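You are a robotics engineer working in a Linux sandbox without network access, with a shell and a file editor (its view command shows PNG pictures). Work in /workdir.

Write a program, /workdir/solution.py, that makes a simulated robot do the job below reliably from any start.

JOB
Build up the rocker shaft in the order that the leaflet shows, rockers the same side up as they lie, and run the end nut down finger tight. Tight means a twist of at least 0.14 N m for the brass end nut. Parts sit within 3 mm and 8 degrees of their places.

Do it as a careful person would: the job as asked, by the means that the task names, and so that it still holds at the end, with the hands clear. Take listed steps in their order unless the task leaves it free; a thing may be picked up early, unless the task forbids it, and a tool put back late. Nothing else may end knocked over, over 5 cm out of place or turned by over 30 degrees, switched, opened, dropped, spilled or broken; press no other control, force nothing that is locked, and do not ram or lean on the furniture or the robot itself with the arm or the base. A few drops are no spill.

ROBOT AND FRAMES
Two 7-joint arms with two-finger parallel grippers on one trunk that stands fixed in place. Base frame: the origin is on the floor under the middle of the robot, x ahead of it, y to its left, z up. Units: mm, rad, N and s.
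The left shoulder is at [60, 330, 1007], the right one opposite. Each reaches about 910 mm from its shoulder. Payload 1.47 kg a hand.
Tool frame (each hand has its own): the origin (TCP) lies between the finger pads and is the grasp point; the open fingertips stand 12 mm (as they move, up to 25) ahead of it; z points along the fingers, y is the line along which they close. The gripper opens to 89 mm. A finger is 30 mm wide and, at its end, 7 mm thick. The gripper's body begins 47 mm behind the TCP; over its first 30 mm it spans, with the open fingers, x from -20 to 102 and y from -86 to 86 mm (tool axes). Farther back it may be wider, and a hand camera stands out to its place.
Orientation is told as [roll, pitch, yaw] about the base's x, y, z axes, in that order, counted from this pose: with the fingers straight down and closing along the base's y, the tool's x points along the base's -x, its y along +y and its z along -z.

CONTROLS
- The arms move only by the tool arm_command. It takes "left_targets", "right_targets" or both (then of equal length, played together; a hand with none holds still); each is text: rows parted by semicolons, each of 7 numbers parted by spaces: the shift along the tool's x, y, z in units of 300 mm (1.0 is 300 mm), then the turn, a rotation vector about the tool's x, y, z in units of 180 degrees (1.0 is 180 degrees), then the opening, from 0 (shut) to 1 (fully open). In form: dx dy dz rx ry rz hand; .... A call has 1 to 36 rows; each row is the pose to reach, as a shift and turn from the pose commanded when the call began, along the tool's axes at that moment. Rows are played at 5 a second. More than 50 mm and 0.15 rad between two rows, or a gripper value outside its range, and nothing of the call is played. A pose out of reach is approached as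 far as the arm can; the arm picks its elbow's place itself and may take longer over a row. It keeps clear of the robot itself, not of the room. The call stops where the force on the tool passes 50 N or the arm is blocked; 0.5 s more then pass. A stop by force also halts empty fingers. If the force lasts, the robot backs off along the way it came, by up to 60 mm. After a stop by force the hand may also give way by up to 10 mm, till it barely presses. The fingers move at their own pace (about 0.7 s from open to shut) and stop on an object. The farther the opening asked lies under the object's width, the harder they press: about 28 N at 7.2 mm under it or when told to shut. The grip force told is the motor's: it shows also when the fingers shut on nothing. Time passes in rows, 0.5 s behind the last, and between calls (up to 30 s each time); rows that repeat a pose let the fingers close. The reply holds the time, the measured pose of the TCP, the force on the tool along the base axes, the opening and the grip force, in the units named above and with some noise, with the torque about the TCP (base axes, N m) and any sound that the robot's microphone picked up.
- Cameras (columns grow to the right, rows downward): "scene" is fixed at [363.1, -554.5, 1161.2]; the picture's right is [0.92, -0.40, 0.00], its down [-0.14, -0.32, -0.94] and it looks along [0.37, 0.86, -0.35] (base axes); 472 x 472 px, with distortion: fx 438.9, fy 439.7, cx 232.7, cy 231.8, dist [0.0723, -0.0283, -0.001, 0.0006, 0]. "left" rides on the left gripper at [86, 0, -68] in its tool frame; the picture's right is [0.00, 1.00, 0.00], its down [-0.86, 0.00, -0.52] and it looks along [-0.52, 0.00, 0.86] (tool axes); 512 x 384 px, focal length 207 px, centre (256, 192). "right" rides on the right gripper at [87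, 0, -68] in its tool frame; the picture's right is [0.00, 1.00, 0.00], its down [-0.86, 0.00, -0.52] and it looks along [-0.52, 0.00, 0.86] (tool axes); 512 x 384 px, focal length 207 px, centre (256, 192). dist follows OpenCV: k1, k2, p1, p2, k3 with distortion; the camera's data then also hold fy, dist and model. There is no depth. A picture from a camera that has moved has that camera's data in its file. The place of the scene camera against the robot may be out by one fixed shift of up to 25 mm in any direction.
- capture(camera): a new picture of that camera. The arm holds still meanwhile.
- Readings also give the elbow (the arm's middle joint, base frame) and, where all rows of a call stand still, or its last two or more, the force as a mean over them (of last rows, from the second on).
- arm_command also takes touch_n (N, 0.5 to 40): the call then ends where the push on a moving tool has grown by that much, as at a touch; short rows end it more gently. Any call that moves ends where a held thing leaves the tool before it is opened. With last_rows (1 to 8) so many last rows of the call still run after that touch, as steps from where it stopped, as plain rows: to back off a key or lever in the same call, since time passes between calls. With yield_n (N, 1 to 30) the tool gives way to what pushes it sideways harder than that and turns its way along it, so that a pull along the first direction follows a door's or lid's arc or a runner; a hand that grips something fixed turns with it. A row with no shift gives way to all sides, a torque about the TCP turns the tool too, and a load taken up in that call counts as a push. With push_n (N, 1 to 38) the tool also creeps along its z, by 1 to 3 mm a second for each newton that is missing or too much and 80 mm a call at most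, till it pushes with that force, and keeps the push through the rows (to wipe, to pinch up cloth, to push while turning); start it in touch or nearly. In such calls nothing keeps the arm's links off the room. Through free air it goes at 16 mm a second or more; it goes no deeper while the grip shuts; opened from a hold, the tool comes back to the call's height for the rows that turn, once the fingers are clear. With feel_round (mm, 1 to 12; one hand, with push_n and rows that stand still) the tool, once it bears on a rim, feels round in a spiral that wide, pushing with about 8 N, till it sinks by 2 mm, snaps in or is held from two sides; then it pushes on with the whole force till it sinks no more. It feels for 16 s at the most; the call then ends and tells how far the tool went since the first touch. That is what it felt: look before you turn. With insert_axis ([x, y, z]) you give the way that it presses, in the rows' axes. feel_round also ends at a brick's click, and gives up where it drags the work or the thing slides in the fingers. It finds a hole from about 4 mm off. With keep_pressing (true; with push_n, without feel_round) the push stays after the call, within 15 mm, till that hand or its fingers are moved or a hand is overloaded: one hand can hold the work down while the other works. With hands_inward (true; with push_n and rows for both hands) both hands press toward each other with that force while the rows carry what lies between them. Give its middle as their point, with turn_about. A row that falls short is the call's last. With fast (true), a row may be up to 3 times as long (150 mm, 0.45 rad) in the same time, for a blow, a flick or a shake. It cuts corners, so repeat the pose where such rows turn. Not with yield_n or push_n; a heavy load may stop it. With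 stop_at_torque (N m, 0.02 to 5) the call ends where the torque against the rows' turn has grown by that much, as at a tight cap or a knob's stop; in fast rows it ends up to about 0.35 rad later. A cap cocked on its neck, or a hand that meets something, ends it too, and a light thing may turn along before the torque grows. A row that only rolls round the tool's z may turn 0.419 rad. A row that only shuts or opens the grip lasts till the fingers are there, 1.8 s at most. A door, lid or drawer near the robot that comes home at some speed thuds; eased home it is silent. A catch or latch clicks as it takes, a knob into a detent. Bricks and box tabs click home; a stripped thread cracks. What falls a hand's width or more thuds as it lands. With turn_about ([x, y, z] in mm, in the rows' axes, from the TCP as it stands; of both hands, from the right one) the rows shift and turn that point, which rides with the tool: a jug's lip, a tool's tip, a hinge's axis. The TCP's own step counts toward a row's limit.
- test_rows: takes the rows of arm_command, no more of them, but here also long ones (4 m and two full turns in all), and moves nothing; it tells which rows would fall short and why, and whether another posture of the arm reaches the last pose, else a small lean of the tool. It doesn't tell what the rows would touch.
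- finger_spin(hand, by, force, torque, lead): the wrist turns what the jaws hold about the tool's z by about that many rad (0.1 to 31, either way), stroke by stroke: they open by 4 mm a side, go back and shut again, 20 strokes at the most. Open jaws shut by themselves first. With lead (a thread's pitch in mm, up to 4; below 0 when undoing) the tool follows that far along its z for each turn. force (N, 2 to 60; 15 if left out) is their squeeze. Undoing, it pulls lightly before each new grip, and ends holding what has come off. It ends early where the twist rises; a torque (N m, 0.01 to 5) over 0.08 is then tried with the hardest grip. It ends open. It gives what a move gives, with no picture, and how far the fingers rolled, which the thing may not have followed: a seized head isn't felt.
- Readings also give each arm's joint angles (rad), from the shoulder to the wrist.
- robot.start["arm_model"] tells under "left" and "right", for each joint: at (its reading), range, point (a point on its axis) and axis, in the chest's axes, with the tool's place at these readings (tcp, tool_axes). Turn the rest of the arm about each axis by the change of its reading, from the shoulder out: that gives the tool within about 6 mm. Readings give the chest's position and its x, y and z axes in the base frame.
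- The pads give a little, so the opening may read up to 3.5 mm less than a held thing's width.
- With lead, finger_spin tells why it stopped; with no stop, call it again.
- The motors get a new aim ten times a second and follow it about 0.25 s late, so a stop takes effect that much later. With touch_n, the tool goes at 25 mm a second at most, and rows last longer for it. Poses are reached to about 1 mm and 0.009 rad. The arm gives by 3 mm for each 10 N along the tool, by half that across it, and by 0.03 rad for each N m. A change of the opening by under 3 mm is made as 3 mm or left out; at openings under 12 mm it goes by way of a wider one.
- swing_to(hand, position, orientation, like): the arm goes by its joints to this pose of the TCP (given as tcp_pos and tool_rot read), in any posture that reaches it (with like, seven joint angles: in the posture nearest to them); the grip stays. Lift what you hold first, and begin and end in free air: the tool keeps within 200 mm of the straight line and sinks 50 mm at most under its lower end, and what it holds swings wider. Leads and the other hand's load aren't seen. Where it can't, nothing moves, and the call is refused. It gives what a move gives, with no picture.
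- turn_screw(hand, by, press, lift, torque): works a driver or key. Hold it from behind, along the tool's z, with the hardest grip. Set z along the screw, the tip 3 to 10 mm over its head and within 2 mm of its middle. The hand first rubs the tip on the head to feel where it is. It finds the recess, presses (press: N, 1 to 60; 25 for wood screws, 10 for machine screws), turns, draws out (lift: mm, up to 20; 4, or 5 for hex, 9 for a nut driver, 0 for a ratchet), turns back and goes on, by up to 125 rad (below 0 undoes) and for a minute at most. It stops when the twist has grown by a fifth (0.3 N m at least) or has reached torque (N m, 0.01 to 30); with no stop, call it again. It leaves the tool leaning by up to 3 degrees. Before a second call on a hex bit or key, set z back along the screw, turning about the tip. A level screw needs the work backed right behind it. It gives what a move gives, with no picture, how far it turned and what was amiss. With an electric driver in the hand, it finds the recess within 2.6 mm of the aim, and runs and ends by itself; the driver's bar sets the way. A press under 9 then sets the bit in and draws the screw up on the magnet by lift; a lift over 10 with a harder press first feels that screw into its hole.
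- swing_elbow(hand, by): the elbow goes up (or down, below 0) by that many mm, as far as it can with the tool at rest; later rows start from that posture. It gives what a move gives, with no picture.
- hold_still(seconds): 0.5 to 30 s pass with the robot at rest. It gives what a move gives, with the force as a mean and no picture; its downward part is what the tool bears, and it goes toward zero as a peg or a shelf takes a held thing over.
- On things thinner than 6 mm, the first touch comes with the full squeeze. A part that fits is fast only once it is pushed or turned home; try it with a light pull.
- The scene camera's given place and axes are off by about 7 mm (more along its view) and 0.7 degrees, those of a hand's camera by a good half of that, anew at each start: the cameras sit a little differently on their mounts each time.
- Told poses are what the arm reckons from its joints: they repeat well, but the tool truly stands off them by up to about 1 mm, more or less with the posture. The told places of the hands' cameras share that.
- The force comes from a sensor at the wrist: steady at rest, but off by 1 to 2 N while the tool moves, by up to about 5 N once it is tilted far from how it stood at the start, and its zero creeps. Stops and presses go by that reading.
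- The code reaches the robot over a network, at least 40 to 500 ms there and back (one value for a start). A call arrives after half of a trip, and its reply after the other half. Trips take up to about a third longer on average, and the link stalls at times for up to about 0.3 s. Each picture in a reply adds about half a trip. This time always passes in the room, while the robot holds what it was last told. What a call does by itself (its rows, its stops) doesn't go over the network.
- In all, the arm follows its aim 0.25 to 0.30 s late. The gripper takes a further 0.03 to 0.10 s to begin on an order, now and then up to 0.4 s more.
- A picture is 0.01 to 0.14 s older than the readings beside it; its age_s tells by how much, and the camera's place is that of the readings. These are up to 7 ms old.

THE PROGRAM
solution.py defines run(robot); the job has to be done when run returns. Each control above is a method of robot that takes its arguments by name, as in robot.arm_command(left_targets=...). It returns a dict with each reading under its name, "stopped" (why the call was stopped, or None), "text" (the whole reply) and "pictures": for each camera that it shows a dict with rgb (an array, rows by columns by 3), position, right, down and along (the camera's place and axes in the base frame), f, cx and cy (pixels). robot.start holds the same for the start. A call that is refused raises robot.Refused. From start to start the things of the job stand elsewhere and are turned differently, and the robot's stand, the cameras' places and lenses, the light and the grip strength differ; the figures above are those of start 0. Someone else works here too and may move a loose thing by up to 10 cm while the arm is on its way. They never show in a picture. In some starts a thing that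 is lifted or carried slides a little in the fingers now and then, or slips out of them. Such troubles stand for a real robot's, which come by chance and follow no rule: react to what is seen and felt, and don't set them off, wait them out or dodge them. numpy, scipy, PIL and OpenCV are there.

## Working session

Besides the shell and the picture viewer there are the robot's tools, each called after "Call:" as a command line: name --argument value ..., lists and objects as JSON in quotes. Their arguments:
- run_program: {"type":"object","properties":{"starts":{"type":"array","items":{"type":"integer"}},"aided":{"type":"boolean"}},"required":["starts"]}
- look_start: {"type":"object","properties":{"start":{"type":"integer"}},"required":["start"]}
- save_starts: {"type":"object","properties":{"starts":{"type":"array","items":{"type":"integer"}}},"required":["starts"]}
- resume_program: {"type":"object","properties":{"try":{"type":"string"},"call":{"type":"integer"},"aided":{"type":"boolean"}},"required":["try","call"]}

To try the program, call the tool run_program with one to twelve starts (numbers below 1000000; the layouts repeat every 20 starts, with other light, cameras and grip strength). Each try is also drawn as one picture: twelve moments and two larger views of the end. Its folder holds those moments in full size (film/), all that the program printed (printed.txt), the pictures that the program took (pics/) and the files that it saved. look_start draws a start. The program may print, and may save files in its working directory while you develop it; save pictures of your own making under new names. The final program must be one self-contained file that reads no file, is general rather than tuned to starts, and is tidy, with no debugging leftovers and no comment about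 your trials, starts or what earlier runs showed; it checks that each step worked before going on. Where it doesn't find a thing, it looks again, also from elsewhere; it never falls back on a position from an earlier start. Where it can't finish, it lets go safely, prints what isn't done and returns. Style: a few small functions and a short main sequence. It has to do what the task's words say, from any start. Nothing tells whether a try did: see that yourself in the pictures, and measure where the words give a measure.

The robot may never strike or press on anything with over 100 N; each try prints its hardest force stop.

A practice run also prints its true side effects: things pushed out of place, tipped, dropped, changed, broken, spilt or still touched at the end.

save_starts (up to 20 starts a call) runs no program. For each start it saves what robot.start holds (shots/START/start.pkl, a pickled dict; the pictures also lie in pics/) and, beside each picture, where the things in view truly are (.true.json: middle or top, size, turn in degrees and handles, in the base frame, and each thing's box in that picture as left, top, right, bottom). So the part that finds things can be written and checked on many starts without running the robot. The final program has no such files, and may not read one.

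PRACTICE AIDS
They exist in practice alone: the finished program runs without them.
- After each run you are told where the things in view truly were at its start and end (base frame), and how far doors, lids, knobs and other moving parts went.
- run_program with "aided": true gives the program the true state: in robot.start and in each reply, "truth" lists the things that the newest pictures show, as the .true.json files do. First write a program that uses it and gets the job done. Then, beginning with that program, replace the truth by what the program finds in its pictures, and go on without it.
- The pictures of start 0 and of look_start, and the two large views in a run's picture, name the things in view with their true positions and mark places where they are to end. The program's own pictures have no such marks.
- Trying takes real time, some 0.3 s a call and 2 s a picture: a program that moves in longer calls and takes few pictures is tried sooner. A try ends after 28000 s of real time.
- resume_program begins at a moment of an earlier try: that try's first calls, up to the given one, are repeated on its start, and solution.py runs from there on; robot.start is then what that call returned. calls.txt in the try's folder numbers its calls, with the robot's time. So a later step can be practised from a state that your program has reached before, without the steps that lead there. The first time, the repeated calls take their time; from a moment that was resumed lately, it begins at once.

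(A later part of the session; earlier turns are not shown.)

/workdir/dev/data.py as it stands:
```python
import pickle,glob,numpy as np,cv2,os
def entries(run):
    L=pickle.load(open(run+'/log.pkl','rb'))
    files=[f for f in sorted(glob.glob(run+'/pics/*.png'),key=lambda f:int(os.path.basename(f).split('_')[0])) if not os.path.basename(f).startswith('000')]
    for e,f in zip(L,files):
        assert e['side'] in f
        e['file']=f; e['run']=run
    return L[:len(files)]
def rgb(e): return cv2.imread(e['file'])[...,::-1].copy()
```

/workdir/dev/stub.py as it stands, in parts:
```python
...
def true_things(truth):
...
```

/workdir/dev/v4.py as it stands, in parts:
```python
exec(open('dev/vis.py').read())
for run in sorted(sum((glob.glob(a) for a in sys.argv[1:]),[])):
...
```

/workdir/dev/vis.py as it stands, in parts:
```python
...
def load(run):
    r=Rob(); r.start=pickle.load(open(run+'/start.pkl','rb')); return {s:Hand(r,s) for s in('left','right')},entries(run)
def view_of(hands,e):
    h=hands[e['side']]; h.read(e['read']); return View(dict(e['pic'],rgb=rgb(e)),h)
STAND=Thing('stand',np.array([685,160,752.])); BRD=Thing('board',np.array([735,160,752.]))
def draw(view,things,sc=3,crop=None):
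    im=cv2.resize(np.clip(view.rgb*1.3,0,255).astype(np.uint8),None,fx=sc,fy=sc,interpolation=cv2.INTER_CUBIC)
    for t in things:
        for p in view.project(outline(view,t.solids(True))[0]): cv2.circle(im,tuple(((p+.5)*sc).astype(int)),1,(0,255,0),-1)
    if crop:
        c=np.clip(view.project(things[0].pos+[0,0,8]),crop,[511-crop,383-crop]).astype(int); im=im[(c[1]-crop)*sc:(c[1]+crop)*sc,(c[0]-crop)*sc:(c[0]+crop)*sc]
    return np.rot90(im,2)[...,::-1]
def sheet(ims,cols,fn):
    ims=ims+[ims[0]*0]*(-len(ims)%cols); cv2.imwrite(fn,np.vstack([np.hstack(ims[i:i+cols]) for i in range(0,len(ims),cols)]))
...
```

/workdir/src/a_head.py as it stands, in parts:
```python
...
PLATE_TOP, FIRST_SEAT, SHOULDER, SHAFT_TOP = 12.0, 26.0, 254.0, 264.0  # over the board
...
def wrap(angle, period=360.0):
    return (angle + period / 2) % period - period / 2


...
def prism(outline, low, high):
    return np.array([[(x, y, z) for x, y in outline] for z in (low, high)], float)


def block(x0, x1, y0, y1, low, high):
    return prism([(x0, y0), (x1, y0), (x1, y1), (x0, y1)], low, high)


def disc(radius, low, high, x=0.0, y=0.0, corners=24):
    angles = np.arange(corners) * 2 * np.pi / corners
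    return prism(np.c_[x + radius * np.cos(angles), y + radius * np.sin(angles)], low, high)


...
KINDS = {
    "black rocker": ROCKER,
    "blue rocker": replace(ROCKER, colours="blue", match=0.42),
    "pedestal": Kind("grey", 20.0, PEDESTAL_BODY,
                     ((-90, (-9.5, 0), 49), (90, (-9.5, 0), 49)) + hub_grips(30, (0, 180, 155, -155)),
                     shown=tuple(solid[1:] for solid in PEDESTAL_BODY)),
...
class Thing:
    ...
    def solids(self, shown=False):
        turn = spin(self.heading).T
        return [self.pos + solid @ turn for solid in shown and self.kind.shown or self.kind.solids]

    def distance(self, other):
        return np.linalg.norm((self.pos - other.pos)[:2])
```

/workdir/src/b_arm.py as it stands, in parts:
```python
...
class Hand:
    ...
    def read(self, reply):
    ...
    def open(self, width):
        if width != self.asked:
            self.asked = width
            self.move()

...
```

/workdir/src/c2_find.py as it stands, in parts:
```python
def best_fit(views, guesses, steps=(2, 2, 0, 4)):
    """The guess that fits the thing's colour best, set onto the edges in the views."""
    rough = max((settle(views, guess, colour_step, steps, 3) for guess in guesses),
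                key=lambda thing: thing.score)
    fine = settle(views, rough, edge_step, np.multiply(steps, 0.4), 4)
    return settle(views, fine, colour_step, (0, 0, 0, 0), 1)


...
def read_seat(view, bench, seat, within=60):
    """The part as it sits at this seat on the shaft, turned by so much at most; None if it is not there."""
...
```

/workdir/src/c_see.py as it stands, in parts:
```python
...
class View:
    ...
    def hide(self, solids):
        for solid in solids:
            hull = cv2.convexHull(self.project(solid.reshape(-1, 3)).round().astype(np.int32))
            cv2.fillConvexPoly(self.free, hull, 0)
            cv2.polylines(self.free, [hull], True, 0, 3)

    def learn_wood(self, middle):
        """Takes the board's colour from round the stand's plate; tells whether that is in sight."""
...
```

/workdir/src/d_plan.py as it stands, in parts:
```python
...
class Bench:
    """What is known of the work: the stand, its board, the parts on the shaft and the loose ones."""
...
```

```bash
cd /workdir; grep -n -B16 -A4 '#271 ' runs/019_start3/printed.txt | cut -c1-200; echo; grep -B14 -A22 '#79 ' runs/017_start5/printed.txt | cut -c1-180
```

```text
281-   #256 t456 add_part>fetch>survey>open r arm_c p[664.3, -83.0, 998.7] w88.8 F[-0.7, 0.8, 0.3] q[0.4, 0.7, -0.1, 1.0, 0.1, 1.4, 1.9]  
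282-   #257 add_part>fetch>survey picture
283-   #258 t459 add_part>fetch>look_closely>go>travel>swing r swing p[759.8, -16.4, 871.2] w88.8 F[-0.7, 0.9, 0.6] q[0.2, 0.8, 0.2, 1.3, 0.6, 0.6, 1.9]  
284-   #259 t460 add_part>fetch>look_closely>open r arm_c p[759.7, -16.4, 871.3] w45.2 F[-0.9, 1.4, 0.5] q[0.2, 0.8, 0.2, 1.3, 0.6, 0.5, 1.9]  
285-   #260 add_part>fetch>look_closely picture
286-FOUND collar [764.54535567  -9.70248567 751.04089355] 0.0 0.828022301197052 60 40.0 14 (0.0, 0.0)
287-   #261 t462 add_part>fetch>pick_up>close_on r arm_c p[761.4, -15.4, 817.5] w45.2 F[-1.1, 0.8, 0.9] q[0.2, 0.9, 0.2, 1.3, 0.7, 0.5, 1.9]  
288-   #262 t464 add_part>fetch>pick_up>close_on r arm_c p[761.1, -15.2, 781.1] w45.2 F[-0.8, 1.1, 0.3] q[0.2, 1.0, 0.2, 1.3, 0.7, 0.4, 1.8]  
289-   #263 t466 add_part>fetch>pick_up>close_on>open r arm_c p[760.9, -16.0, 781.1] w30.8 F[-1.1, 1.3, 0.3] q[0.2, 1.0, 0.2, 1.3, 0.7, 0.4, 1.8]  
290-   #264 t467 add_part>fetch>pick_up r arm_c p[760.6, -16.1, 870.8] w30.8 F[-0.7, 1.3, -0.2] q[0.2, 0.8, 0.2, 1.3, 0.6, 0.6, 1.9]  
291-   #265 t469 add_part>bring_over_shaft>travel>swing r swing p[625.8, 57.2, 1055.5] w30.8 F[-1.4, 0.7, 0.0] q[0.5, 0.3, 0.1, 1.7, 0.5, 0.6, 2.3]  
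292-   #266 add_part>bring_over_shaft picture
293-   #267 t471 add_part>bring_over_shaft r arm_c p[680.6, 152.5, 1054.6] w30.8 F[-0.6, 1.1, -0.3] q[0.6, 0.7, 0.0, 1.1, 0.4, 0.8, 2.5]  
294-   #268 t474 add_part>slide_on>sink r arm_c p[680.8, 153.0, 1023.0] w30.8 F[-0.8, 1.3, 0.5] q[0.6, 0.7, 0.0, 1.1, 0.4, 0.7, 2.5]  
295-   #269 t475 add_part>inspect>open r arm_c p[680.8, 153.0, 1022.9] w45.2 F[-0.9, 1.2, 0.6] q[0.6, 0.7, 0.0, 1.1, 0.4, 0.7, 2.5]  
296-   #270 t476 add_part>inspect r arm_c p[680.8, 152.5, 1112.5] w45.2 F[-0.7, 1.0, -0.4] q[0.6, 0.7, 0.0, 0.8, 0.3, 0.9, 2.6]  
297:   #271 add_part>inspect picture
298-   #272 t478 add_part>inspect>back_off r arm_c p[630.7, 65.9, 1113.0] w45.2 F[-0.7, 1.9, 0.3] q[0.5, 0.3, 0.0, 1.5, 0.5, 0.8, 2.4]  
299-SEATED collar [0.3 0.  0. ] 0.0 0.6480380892753601
300-   #273 t480 add_part>fetch>survey>go>travel>swing r swing p[664.5, -83.7, 998.5] w45.2 F[-0.5, 0.9, 0.4] q[0.4, 0.6, -0.0, 1.1, 0.1, 1.4, 1.9]  
301-   #274 t481 add_part>fetch>survey>open r arm_c p[664.3, -82.6, 999.0] w88.8 F[-0.8, 1.1, 0.3] q[0.4, 0.7, -0.0, 1.0, 0.1, 1.4, 1.9]  

FOUND blue rocker [ 620.00605158 -104.4471514   751.09295654] 5.599999999999994 0.5931222438812256 68 40.0 14 (0.0, 0.0)
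   #67 t131 add_part>fetch>pick_up>close_on>close_on r arm_c p[618.1, -111.5, 816.5] w42.4 F[0.3, -0.9, 0.2] q[0.1, 0.5, 0.2, 2.0, 1.1, 0.6, 1.2]  
   #68 t134 add_part>fetch>pick_up>close_on>close_on r arm_c p[617.7, -110.8, 781.6] w42.4 F[0.3, -0.7, -0.2] q[0.1, 0.6, 0.2, 1.9, 1.1, 0.6, 1.1]  
   #69 t135 add_part>fetch>pick_up>close_on>close_on>open r arm_c p[618.2, -110.9, 782.0] w27.6 F[0.6, -1.2, 2.3] q[0.1, 0.6, 0.2, 1.9, 1.1, 0.6, 1.1]  
   #70 t137 add_part>fetch>pick_up r arm_c p[617.5, -110.8, 872.0] w27.6 F[0.2, -0.7, -1.4] q[0.1, 0.4, 0.1, 2.0, 1.0, 0.7, 1.3]  
   #71 t139 add_part>bring_over_shaft>bring_over_shaft>travel>swing r swing p[640.9, 51.4, 1055.8] w27.3 F[0.0, -0.6, -1.1] q[0.4, 0.4, 0.1, 1.5, 0.6, 0.8, 2.1]  
   #72 add_part>bring_over_shaft>bring_over_shaft picture
   #73 t140 add_part>bring_over_shaft>bring_over_shaft r arm_c p[682.8, 154.0, 1056.8] w27.3 F[0.7, -0.8, -0.8] q[0.6, 0.8, 0.0, 0.9, 0.4, 0.9, 2.3]  
   #74 t142 add_part>slide_on r arm_c p[681.2, 155.4, 1048.2] w27.3 F[0.4, -0.8, -1.4] q[0.7, 0.7, -0.1, 1.1, 0.4, 0.7, 2.6]  
   #75 t143 add_part>slide_on>open r arm_c p[681.2, 155.4, 1048.5] w41.6 F[0.2, -1.0, -0.3] q[0.7, 0.7, -0.1, 1.1, 0.4, 0.7, 2.6]  ['heard: thud']
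   #76 t144 add_part>slide_on>open r arm_c p[681.2, 155.4, 1048.3] w0.0 F[0.5, -1.2, -0.3] q[0.7, 0.7, -0.1, 1.1, 0.4, 0.7, 2.6]  
CHAOS released at top
   #77 t146 add_part>inspect>open r arm_c p[681.3, 155.3, 1048.3] w42.4 F[0.4, -1.0, -0.5] q[0.7, 0.7, -0.1, 1.1, 0.4, 0.7, 2.6]  
   #78 t151 add_part>inspect r arm_c p[681.9, 154.3, 934.1] w42.4 F[0.5, -0.9, 0.0] q[0.5, 0.8, 0.1, 1.2, 0.5, 0.6, 2.2]  
   #79 add_part>inspect picture
   #80 t153 add_part>inspect>back_off r arm_c p[644.5, 61.6, 933.8] w42.4 F[0.1, -0.6, 0.0] q[0.3, 0.5, 0.2, 1.7, 0.7, 0.5, 1.9]  
SEATED blue rocker [ 0.  -1.8  0. ] 327.59999999999997 0.6547873020172119
   #81 t156 add_part>straighten>look_down_on>go>park>travel>swing r swing p[420.3, -300.3, 1037.5] w42.4 F[0.4, -0.8, -0.4] q[-0.1, -0.7, -0.0, 2.6, 0.5, 0.9, 2.1]  
   #82 t161 add_part>straighten>look_down_on>go>travel>swing l swing p[590.0, 90.7, 1056.2] w62.9 F[0.4, 0.0, -0.9] q[0.7, 0.2, -0.0, 1.8, -0.7, 1.1, -1.6]  
   #83 t162 add_part>straighten>look_down_on>open l arm_c p[589.8, 90.5, 1055.9] w48.1 F[0.4, 0.1, -0.7] q[0.7, 0.2, -0.0, 1.8, -0.7, 1.1, -1.6]  
   #84 t164 add_part>straighten>look_down_on l arm_c p[679.1, 155.2, 933.5] w47.6 F[0.4, -0.1, -1.0] q[0.5, 0.4, -0.1, 1.8, -0.8, 0.8, -1.5]  
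   #85 add_part>straighten>look_down_on picture
   #86 t165 add_part>straighten>close_on>close_on>open l arm_c p[679.0, 155.1, 933.7] w41.6 F[0.3, 0.0, -0.9] q[0.5, 0.4, -0.1, 1.8, -0.8, 0.8, -1.5]  
   #87 t166 add_part>straighten>close_on>close_on l arm_c p[681.4, 155.6, 878.8] w41.6 F[0.5, -0.2, -0.5] q[0.5, 0.5, -0.1, 1.8, -0.9, 0.7, -1.4]  
   #88 t169 add_part>straighten>close_on>close_on l arm_c p[680.4, 155.9, 843.9] w41.6 F[0.4, -0.1, -0.7] q[0.6, 0.6, -0.2, 1.8, -0.9, 0.6, -1.4]  
   #89 t170 add_part>straighten>close_on>close_on>open l arm_c p[680.4, 156.0, 843.9] w27.6 F[0.7, -0.2, -0.6] q[0.6, 0.6, -0.2, 1.8, -0.9, 0.6, -1.4]  
   #90 t172 add_part>straighten l arm_c p[683.2, 154.0, 844.4] w27.6 F[-0.2, 0.5, -0.4] q[0.6, 0.8, -0.2, 1.3, -0.6, 1.2, -1.2]  
   #91 t173 add_part>straighten>inspect>open l arm_c p[683.5, 154.2, 844.9] w41.6 F[0.3, 0.0, -0.4] q[0.6, 0.8, -0.2, 1.3, -0.6, 1.2, -1.2]  
   #92 t174 add_part>straighten>inspect l arm_c p[683.1, 154.3, 933.4] w41.6 F[0.6, 0.0, -0.2] q[0.6, 0.7, -0.2, 1.3, -0.6, 1.3, -1.3]  
   #93 add_part>straighten>inspect picture
   #94 t176 add_part>straighten>inspect>back_off l arm_c p[645.5, 61.6, 934.0] w41.6 F[0.7, -0.1, -0.2] q[0.7, 0.8, -0.1, 1.1, -0.6, 1.5, -1.2]  
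SEATED blue rocker [ 0.075 -0.225  0.   ] -0.39999999999997726 0.6402482390403748
   #95 t178 add_part>fetch>survey>go>park>travel>swing l swing p[606.1, 61.4, 1050.8] w41.6 F[0.7, -0.1, -0.5] q[0.8, 0.6, -0.1, 1.0, -0.6, 1.7, -1.3]  
   #96 t183 add_part>fetch>survey>go>park>travel>swing l swing p[419.9, 300.0, 1037.0] w41.6 F[0.3, 0.2, -0.6] q[-0.1, -0.7, 0.0, 2.6, 0.5, 0.9, 2.1]  
   #97 t186 add_part>fetch>survey>go>travel>swing r swing p[659.9, -86.1, 999.4] w42.4 F[0.5, -0.4, -0.2] q[0.4, 0.6, -0.0, 1.1, 0.1, 1.4, 1.9]  
   #98 t188 add_part>fetch>survey>open r arm_c p[659.8, -86.1, 999.5] w88.9 F[0.3, -0.3, -0.1] q[0.4, 0.6, -0.0, 1.1, 0.1, 1.4, 1.9]  
   #99 add_part>fetch>survey picture
```

```bash
cd /workdir; cat > dev/v10.py <<'EOF'
# heading of the part below the top one, from inspect pictures
exec(open('dev/vis.py').read())
res={}; ims=[]
for run in sorted(sum((glob.glob(a) for a in sys.argv[1:]),[])):
    hands,L=load(run)
    for e in L[:2]: view_of(hands,e).learn_wood(STAND.pos)
    for e in L:
        if not e['who'].endswith('inspect') or not e['fitted'] or 'seat' not in e['things']: continue
        name=e['fitted'][-1]
        if not KINDS[name].period: continue
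        seat=Thing(*e['things']['seat']); v=view_of(hands,e)
        b=Bench(None,replace(STAND,pos=np.r_[seat.pos[:2],seat.pos[2]-FIRST_SEAT-sum(KINDS[n].height for n in e['fitted'])]),None); b.fitted=e['fitted']
        top=read_seat(v,b,seat)
        if not top: continue
        low=b.top(); v.hide(top.solids())
        g=read_seat(v,b,low,within=30)
        T=[t for t in true_things(e['truth']) if t.name==name and t.distance(STAND)<5 and abs(t.pos[2]-low.pos[2])<4]
        if not T: continue
        err=wrap(g.heading-T[0].heading) if g else 99
        res.setdefault(name+' under '+seat.name,[]).append((err,g.score if g else 0))
        if abs(err)>3.5: print(run[-11:],e['n'],name,seat.name,'%.1f'%err,g and g.score,T[0].heading); ims.append(draw(v,[g or low],2,70))
for k,a in res.items():
    a=np.array(a); ok=a[:,0]<99; print(k,len(a),'miss',(~ok).sum(),'mean %.1f sd %.1f max %.1f'%(a[ok,0].mean(),a[ok,0].std(),abs(a[ok,0]).max()),'score min %.2f med %.2f'%(a[ok,1].min(),np.median(a[ok,1])))
if ims: sheet(ims[:15],5,'v/a.png')
EOF
time python dev/v10.py 'runs/019_*' 'runs/017_*' 2>&1 | cut -c1-200 | tail -40
```

```text
019_start12 60 black rocker pedestal -16.0 0.3112628161907196 -1.0
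019_start18 59 black rocker pedestal -15.0 0.29358652234077454 0.0
019_start20 59 black rocker pedestal -15.0 0.24130570888519287 0.0
019_start22 60 black rocker pedestal -3.6 0.34829020500183105 0.0
/019_start3 233 black rocker pedestal -3.6 0.3734910190105438 0.0
black rocker under pedestal 35 miss 0 mean -3.7 sd 3.6 max 16.0 score min 0.24 med 0.35
pedestal under blue rocker 37 miss 0 mean 0.1 sd 0.4 max 0.8 score min 0.46 med 0.56
blue rocker under spring 25 miss 0 mean 0.9 sd 0.6 max 2.0 score min 0.54 med 0.61
blue rocker under collar 9 miss 0 mean 0.6 sd 0.5 max 1.8 score min 0.63 med 0.66
real	0m13.155s
user	0m13.048s
sys	0m0.382s
```

View /workdir/v/a.png

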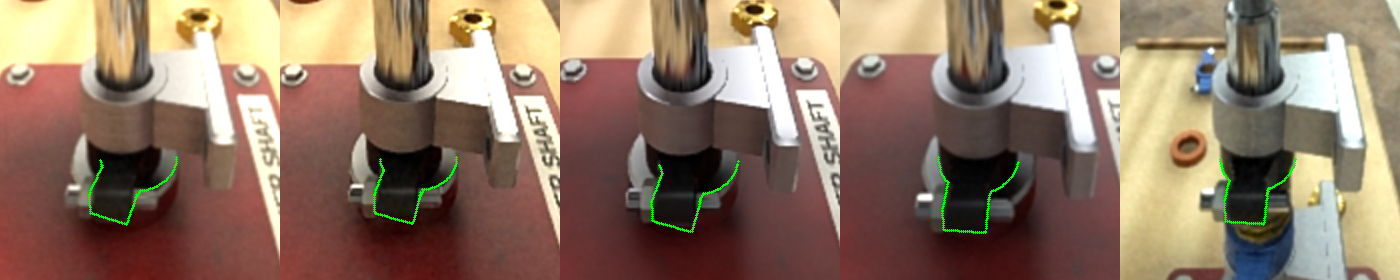

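```bash
cd /workdir; python - <<'EOF'
s=open('dev/v10.py').read()
s=s.replace("g=read_seat(v,b,low,within=30)","low=replace(low,pos=np.r_[top.pos[:2],low.pos[2]]); g=best_fit([v],[replace(low,heading=t) for t in range(-30,31,15)],(0,0,0,4))")
open('dev/v10.py','w').write(s)
EOF
time python dev/v10.py 'runs/019_*' 'runs/017_*' 'runs/013_*' 2>&1 | cut -c1-200 | tail -40
```

```text
013_start14 158 black rocker pedestal 4.4 0.48230108618736267 -6.0
013_start14 264 black rocker pedestal 4.2 0.3912343978881836 -2.0
013_start15 252 black rocker pedestal 4.2 0.4182299077510834 1.0
013_start17 251 black rocker pedestal 5.8 0.3647848963737488 0.0
/017_start4 354 blue rocker spring 3.8 0.5385782718658447 -2.0
019_start20 234 black rocker pedestal 4.8 0.3764432966709137 0.0
black rocker under pedestal 49 miss 0 mean 0.1 sd 2.1 max 5.8 score min 0.08 med 0.31
pedestal under blue rocker 50 miss 0 mean 0.9 sd 1.0 max 2.4 score min 0.49 med 0.64
blue rocker under spring 35 miss 0 mean 1.4 sd 1.3 max 3.8 score min 0.31 med 0.55
blue rocker under collar 12 miss 0 mean 2.7 sd 0.6 max 3.4 score min 0.57 med 0.63
real	0m14.986s
user	0m14.808s
sys	0m0.495s
```

```bash
cd /workdir; for st in 0.3 0.6; do sed "s/(0,0,0,4))/($st,$st,0,4))/" dev/v10.py > /tmp/v10.py; python /tmp/v10.py 'runs/019_*' 'runs/017_*' 'runs/013_*' 2>&1 | cut -c1-200 | tail -12; done; sed "s/(0,0,0,4))/(0.5,0.5,0,4))/; s/np.r_\[top.pos\[:2\],low.pos\[2\]\]/low.pos/" dev/v10.py > /tmp/v10.py; python /tmp/v10.py 'runs/019_*' 'runs/017_*' 'runs/013_*' 2>&1 | cut -c1-200 | tail -12
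```

```text
013_start15 145 black rocker pedestal -3.6 0.3671658933162689 0.0
013_start16 62 black rocker pedestal -3.6 0.35119199752807617 -2.0
013_start17 251 black rocker pedestal 5.4 0.3741866648197174 0.0
019_start22 60 black rocker pedestal -3.6 0.3445979058742523 0.0
019_start22 138 black rocker pedestal -3.6 0.37316593527793884 0.0
019_start25 251 black rocker pedestal -3.8 0.3750113844871521 -1.0
/019_start3 233 black rocker pedestal -3.6 0.3731859028339386 0.0
black rocker under pedestal 49 miss 0 mean -2.1 sd 1.8 max 5.4 score min 0.12 med 0.36
pedestal under blue rocker 50 miss 0 mean -0.2 sd 1.1 max 2.6 score min 0.50 med 0.63
blue rocker under spring 35 miss 0 mean 0.9 sd 0.6 max 2.2 score min 0.45 med 0.61
blue rocker under collar 12 miss 0 mean 0.7 sd 0.5 max 1.8 score min 0.64 med 0.67
013_start15 62 black rocker pedestal -3.6 0.3447346091270447 -1.0
019_start22 60 black rocker pedestal -3.6 0.3445979058742523 0.0
019_start25 251 black rocker pedestal -3.8 0.36750727891921997 -1.0
/019_start3 233 black rocker pedestal -3.8 0.37295064330101013 0.0
black rocker under pedestal 49 miss 0 mean -2.5 sd 0.9 max 3.8 score min 0.26 med 0.36
pedestal under blue rocker 50 miss 0 mean 0.0 sd 0.4 max 0.8 score min 0.47 med 0.58
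blue rocker under spring 35 miss 0 mean 0.9 sd 0.6 max 2.0 score min 0.55 med 0.61
blue rocker under collar 12 miss 0 mean 0.5 sd 0.5 max 1.8 score min 0.62 med 0.66
013_start16 62 black rocker pedestal -3.6 0.3624681830406189 -2.0
019_start22 60 black rocker pedestal -3.6 0.3466299772262573 0.0
019_start22 233 black rocker pedestal -3.6 0.4347476065158844 0.0
019_start25 251 black rocker pedestal -3.6 0.3677266240119934 -1.0
/019_start3 233 black rocker pedestal -3.6 0.3734910190105438 0.0
black rocker under pedestal 49 miss 0 mean -2.4 sd 0.9 max 3.6 score min 0.26 med 0.36
pedestal under blue rocker 50 miss 0 mean 0.2 sd 0.6 max 2.8 score min 0.47 med 0.60
blue rocker under spring 35 miss 0 mean 0.9 sd 0.6 max 2.0 score min 0.54 med 0.61
blue rocker under collar 12 miss 0 mean 0.6 sd 0.6 max 1.8 score min 0.62 med 0.66
```

```bash
cd /workdir; cat > dev/v11.py <<'EOF'
exec(open('dev/vis.py').read())
def body(dx,w=6.0):
    return (disc(14, 0, 16), prism([(8.5, -11), (-7.5, -12), (2, -35), (7, -35)], 3, 13),
    prism([(7.5, 11), (dx+w-.5, 18), (dx-w+.5, 18), (-7, 11)], 3, 13), block(dx-w, dx+w, 18, 27.5, 4, 12))
data=[]
for run in sorted(sum((glob.glob(a) for a in sys.argv[1:]),[])):
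    hands,L=load(run)
    for e in L[:2]: view_of(hands,e).learn_wood(STAND.pos)
    data.append((hands,L))
for dx,w in ((0.5,6),(0,6),(-.5,6),(0,5.5),(-.5,5.5)):
  for n in ('black rocker','blue rocker'): KINDS[n]=replace(KINDS[n],shown=body(dx,w))
  res={}
  for hands,L in data:
    for e in L:
        if not e['who'].endswith('inspect') or 'seat' not in e['things']: continue
        seat=Thing(*e['things']['seat']); v=view_of(hands,e)
        b=Bench(None,replace(STAND,pos=np.r_[seat.pos[:2],seat.pos[2]-FIRST_SEAT-sum(KINDS[n].height for n in e['fitted'])]),None); b.fitted=e['fitted']
        top=read_seat(v,b,seat)
        if not top: continue
        def tru(p): return [t for t in true_things(e['truth']) if t.name==p.name and t.distance(STAND)<5 and abs(t.pos[2]-p.pos[2])<4]
        if 'rocker' in top.name and tru(top): res.setdefault(top.name[:4]+' top '+e['side'][0],[]).append(wrap(top.heading-tru(top)[0].heading))
        low=b.top(); v.hide(top.solids())
        if 'rocker' in low.name and tru(low):
            low=replace(low,pos=np.r_[top.pos[:2],low.pos[2]]); g=best_fit([v],[replace(low,heading=t) for t in range(-30,31,15)],(.6,.6,0,4))
            res.setdefault(low.name[:4]+' low '+e['side'][0],[]).append(wrap(g.heading-tru(low)[0].heading))
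  print(dx,w,*['%s n%d %.1f±%.1f|'%(k,len(a),np.mean(a),np.std(a)) for k,a in sorted(res.items())])
EOF
time python dev/v11.py 'runs/019_*' 'runs/017_*' 2>&1 | cut -c1-220 | tail
```

```text
0.5 6 blac low l n35 -2.6±0.7| blac top l n40 7.9±38.0| blac top r n3 1.6±0.4| blue low r n34 0.7±0.6| blue top l n1 0.5±0.0| blue top r n36 1.3±0.6|
0 6 blac low l n35 -3.7±0.7| blac top l n40 6.9±38.7| blac top r n3 1.4±0.5| blue low r n34 0.6±0.6| blue top l n1 0.2±0.0| blue top r n36 1.2±0.6|
-0.5 6 blac low l n35 -4.8±1.4| blac top l n40 5.3±39.0| blac top r n3 1.2±0.7| blue low r n34 0.6±0.7| blue top l n1 1.0±0.0| blue top r n36 1.3±0.6|
0 5.5 blac low l n35 -4.0±0.9| blac top l n40 5.3±38.5| blac top r n3 1.4±0.4| blue low r n34 0.7±0.6| blue top l n1 0.8±0.0| blue top r n36 1.2±0.6|
-0.5 5.5 blac low l n35 -4.9±1.4| blac top l n40 4.0±39.2| blac top r n3 1.4±0.5| blue low r n34 0.6±0.6| blue top l n1 0.4±0.0| blue top r n36 1.2±0.7|
real	1m15.733s
user	1m15.428s
sys	0m0.553s
```

```bash
cd /workdir; sed -i 's/((0.5,6),(0,6),(-.5,6),(0,5.5),(-.5,5.5))/((0.5,6),(1.2,6),(1.7,6),(1.7,5.5))/; s/np.mean(a),np.std(a)/np.median(a),1.48*np.median(abs(a-np.median(a)))/' dev/v11.py; time python dev/v11.py 'runs/019_*' 'runs/017_*' 2>&1 | cut -c1-220 | tail
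```

```text
0.5 6 blac low l n35 -2.6±0.6| blac top l n40 -0.8±0.6| blac top r n3 1.6±0.7| blue low r n34 0.8±0.9| blue top l n1 0.5±0.0| blue top r n36 1.2±0.7|
1.2 6 blac low l n35 -1.0±0.6| blac top l n40 1.0±0.6| blac top r n3 0.8±0.8| blue low r n34 0.8±0.6| blue top l n1 1.0±0.0| blue top r n36 1.3±0.7|
1.7 6 blac low l n35 0.2±0.6| blac top l n40 2.3±0.7| blac top r n3 1.2±1.3| blue low r n34 1.0±0.9| blue top l n1 2.0±0.0| blue top r n36 1.4±0.7|
1.7 5.5 blac low l n35 -0.4±0.6| blac top l n40 0.8±0.8| blac top r n3 1.4±1.0| blue low r n34 0.9±0.7| blue top l n1 2.0±0.0| blue top r n36 1.4±0.6|
real	1m0.952s
user	1m0.766s
sys	0m0.498s
```

```bash
cd /workdir; ls runs/019_start12 | head -20; python - <<'EOF'
import sys; sys.path.insert(0,'dev')
from data import *
L=entries('runs/019_start12'); 
for t in L[-1]['truth'][:4]: print(t)
EOF
cat dev/chaos.py; cat dev/res.py; grep -l thud runs/*/printed.txt | tr '\n' ' '; grep -c thud runs/019*/printed.txt
```

```text
calls.txt
film
film.png
log.pkl
pics
printed.txt
solution.py
start.pkl
{'name': 'black exhaust rocker', 'centre': [687.0, 155.0, 868.0], 'size': [67.0, 29.0, 16.0], 'yaw': -91.0, 'tilt': 0, 'foot_top_z': [860.0, 876.0]}
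{'name': 'alloy pedestal', 'centre': [676.0, 160.0, 886.0], 'size': [54.0, 48.0, 20.0], 'yaw': -90.0, 'tilt': 0, 'foot_top_z': [876.0, 896.0]}
{'name': 'blue inlet rocker', 'centre': [767.0, -109.0, 760.0], 'size': [67.0, 29.0, 16.0], 'yaw': -85.0, 'tilt': 0, 'foot_top_z': [752.0, 768.0]}
{'name': 'yellow spacer spring', 'centre': [685.0, 159.0, 845.0], 'size': [25.0, 25.0, 30.0], 'yaw': -90.0, 'tilt': 0, 'foot_top_z': [830.0, 860.0]}
# ---- emulated mishaps
RNG=np.random.default_rng(int(time.time()*1000)%100000) if 'time' in globals() else np.random.default_rng()
def drop_towards(hand,goal,share):
    """open the fingers on the way to goal"""
    start=hand.pos.copy(); d=goal-start; w=hand.grip.width
    n=max(2,int(np.linalg.norm(d)/30)+1); k=int(share*n); fr=hand.axes
    rows=[[*(fr.T@d*(i+1)/n/300),0,0,0,0 if i<k else (w+16)/89] for i in range(n)]
    hand.read(REC.arm_command(**{hand.side+'_targets':'; '.join(' '.join('%.5f'%v for v in r) for r in rows)}))
    hand.asked=w+16; hand.open(0); hand.look()
    print('CHAOS dropped',hand.load.name,(start+share*d).round(),[(t['name'][:5],t['centre'],t['yaw'],t['tilt']) for t in REC.truth if 'leaf' not in t['name'] and hand.load.name.split()[0] in t['name'].replace('alloy','').replace('end','')])
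COUNT=Counter()
_bos=bring_over_shaft
def bring_over_shaft(bench,hand):
    key=len(bench.fitted); COUNT[key]+=1; r=RNG.random() if COUNT[key]==1 else 1
    if r<PCHAOS[0]:
        grip=replace(hand.grip,slack=(0,0)); seat=seat_for(bench,grip,hand.load.name); gate=gate_to(bench,grip,seat)
        if RNG.random()<0.5:
            travel(bench,hand,gate); seat=replace(seat,pos=seat.pos+bench.aims[hand,grip.lean])
            drop_towards(hand,hand.grip.pose(bench.over_shaft(seat))[0],RNG.random()*0.8)
            return seat
        if hand.load.name!='nut':
            drop_towards(hand,hand.chain.forward(gate)[0],RNG.random()); hand.check_hold()
    return _bos(bench,hand)
_so=slide_on
def slide_on(bench,hand,seat):
    if COUNT[len(bench.fitted)]==1 and hand.holds() and RNG.random()<PCHAOS[1]:
        pos,axes=hand.grip.pose(replace(bench.over_shaft(seat),heading=seat.heading+RNG.uniform(-25,25)))
        hand.move(pos-8*UP,axes,step=2,touch_n=3); hand.open(hand.grip.width+14); hand.open(0); print('CHAOS released at top')
    return _so(bench,hand,seat)
_co=close_on
def close_on(grip,part,to=0.):
    if grip.carries and part.pos[2]<770 and RNG.random()<PCHAOS[2]:
        lean=grip.lean+RNG.uniform(6,16)*(1 if grip.lean==0 else -1); print('CHAOS tilted',part.name,round(lean-grip.lean))
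        ok=_co(replace(grip,lean=lean),part)
        if ok:
            h=grip.hand; h.grip=replace(h.grip,lean=grip.lean); h.move(h.pos+25*UP); h.move(h.pos,grip.pose(part)[1]); h.move(h.pos-10*UP)
        return ok
    return _co(grip,part,to)
PCHAOS=(0.25,0.2,0.15)
# ---- resume bootstrap
exec(open('/workdir/dev/data.py').read())
def boot(robot, run, fitted):
    real=robot.start; run='/workdir/runs/'+run
    REC.bind(robot); REC.start=pickle.load(open(run+'/start.pkl','rb'))
    hands=[Hand(REC,s) for s in('left','right')]
    L=entries(run)
    stand=Thing('stand',np.array([685,160,751.5])); board=Thing('board',np.array([735,156,751.5]))
    if 'left_tcp_pos' not in real or 'right_tcp_pos' not in real: real=robot.hold_still(seconds=0.5)
    for h in hands:
        e=[e for e in L if e['side']==h.side][0]; h.read(e['read'])
        View(dict(e['pic'],rgb=rgb(e)),h).learn_wood(stand.pos)
        h.read(real); h.asked=h.width
    REC.last=real
    b=Bench(hands,stand,board); b.fitted=ORDER[:fitted]
    return b,hands
def truth(tag,zmin=990):
    print('TRUTH',tag,[(t['name'][:9],t['centre'],t['yaw'],t['tilt']) for t in REC.truth if t['centre'][2]>zmin and 'leaf' not in t['name']])
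def run(robot):
    try: experiment(robot)
    except Exception: traceback.print_exc(file=sys.stdout)
    print('end t',REC.last['t'],' '*2500)
runs/006_start3/printed.txt runs/007_start12/printed.txt runs/007_start3/printed.txt runs/013_start3/printed.txt runs/015_start14/printed.txt runs/017_start0/printed.txt runs/017_start1/printed.txt runs/017_start2/printed.txt runs/017_start4/printed.txt runs/017_start5/printed.txt runs/017_start6/printed.txt runs/019_start12/printed.txt runs/019_start24/printed.txt runs/019_start25/printed.txt runs/019_start12/printed.txt:3
runs/019_start16/printed.txt:0
runs/019_start18/printed.txt:0
runs/019_start19/printed.txt:0
runs/019_start20/printed.txt:0
runs/019_start21/printed.txt:0
runs/019_start22/printed.txt:0
runs/019_start24/printed.txt:1
runs/019_start25/printed.txt:1
runs/019_start26/printed.txt:0
runs/019_start27/printed.txt:0
runs/019_start3/printed.txt:0
```

```bash
cd /workdir; python - <<'EOF'
import sys,glob; sys.path.insert(0,'dev')
from data import *
import numpy as np
for run in sorted(glob.glob('runs/0*_start*')):
    try: L=entries(run)
    except Exception as e: continue
    seen=set(); out=[]
    for e in L:
        for t in e['truth'] or []:
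            if 'leaf' in t['name'] or 'stand' in t['name']: continue
            if t.get('tilt',0)>8 and t['centre'][2]<800:
                k=(t['name'],round(t['centre'][0]/15),round(t['centre'][1]/15),round(t['tilt']/20))
                if k not in seen: seen.add(k); out.append('%s %s t%d #%d'%(t['name'][:10],[int(c) for c in t['centre']],t['tilt'],e['n']))
    txt=open(run+'/printed.txt').read()
    n=txt.count('slipped in the')+txt.count('fell beside')
    if out or n: print(run[5:],'slips',n,'chaosdrops',txt.count('CHAOS dropped'),out[:5])
EOF
```

```text
013_start3 slips 0 chaosdrops 0 ['black exha [649, 254, 764] t13 #205']
015_start14 slips 0 chaosdrops 0 ['brass end  [705, 198, 770] t180 #16']
016_start14 slips 0 chaosdrops 0 ['brass end  [705, 198, 770] t180 #3']
017_start0 slips 1 chaosdrops 2 ['black exha [630, 323, 777] t42 #37', 'alloy pede [539, 213, 750] t180 #184']
017_start1 slips 1 chaosdrops 3 ['black exha [711, 209, 772] t180 #39']
017_start2 slips 2 chaosdrops 2 ['black exha [708, 266, 764] t90 #35']
017_start4 slips 1 chaosdrops 2 ['blue inlet [663, 25, 765] t34 #105']
017_start6 slips 2 chaosdrops 2 ['black exha [612, 254, 764] t167 #148']
019_start12 slips 4 chaosdrops 0 []
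019_start16 slips 1 chaosdrops 0 []
019_start24 slips 1 chaosdrops 0 []
```

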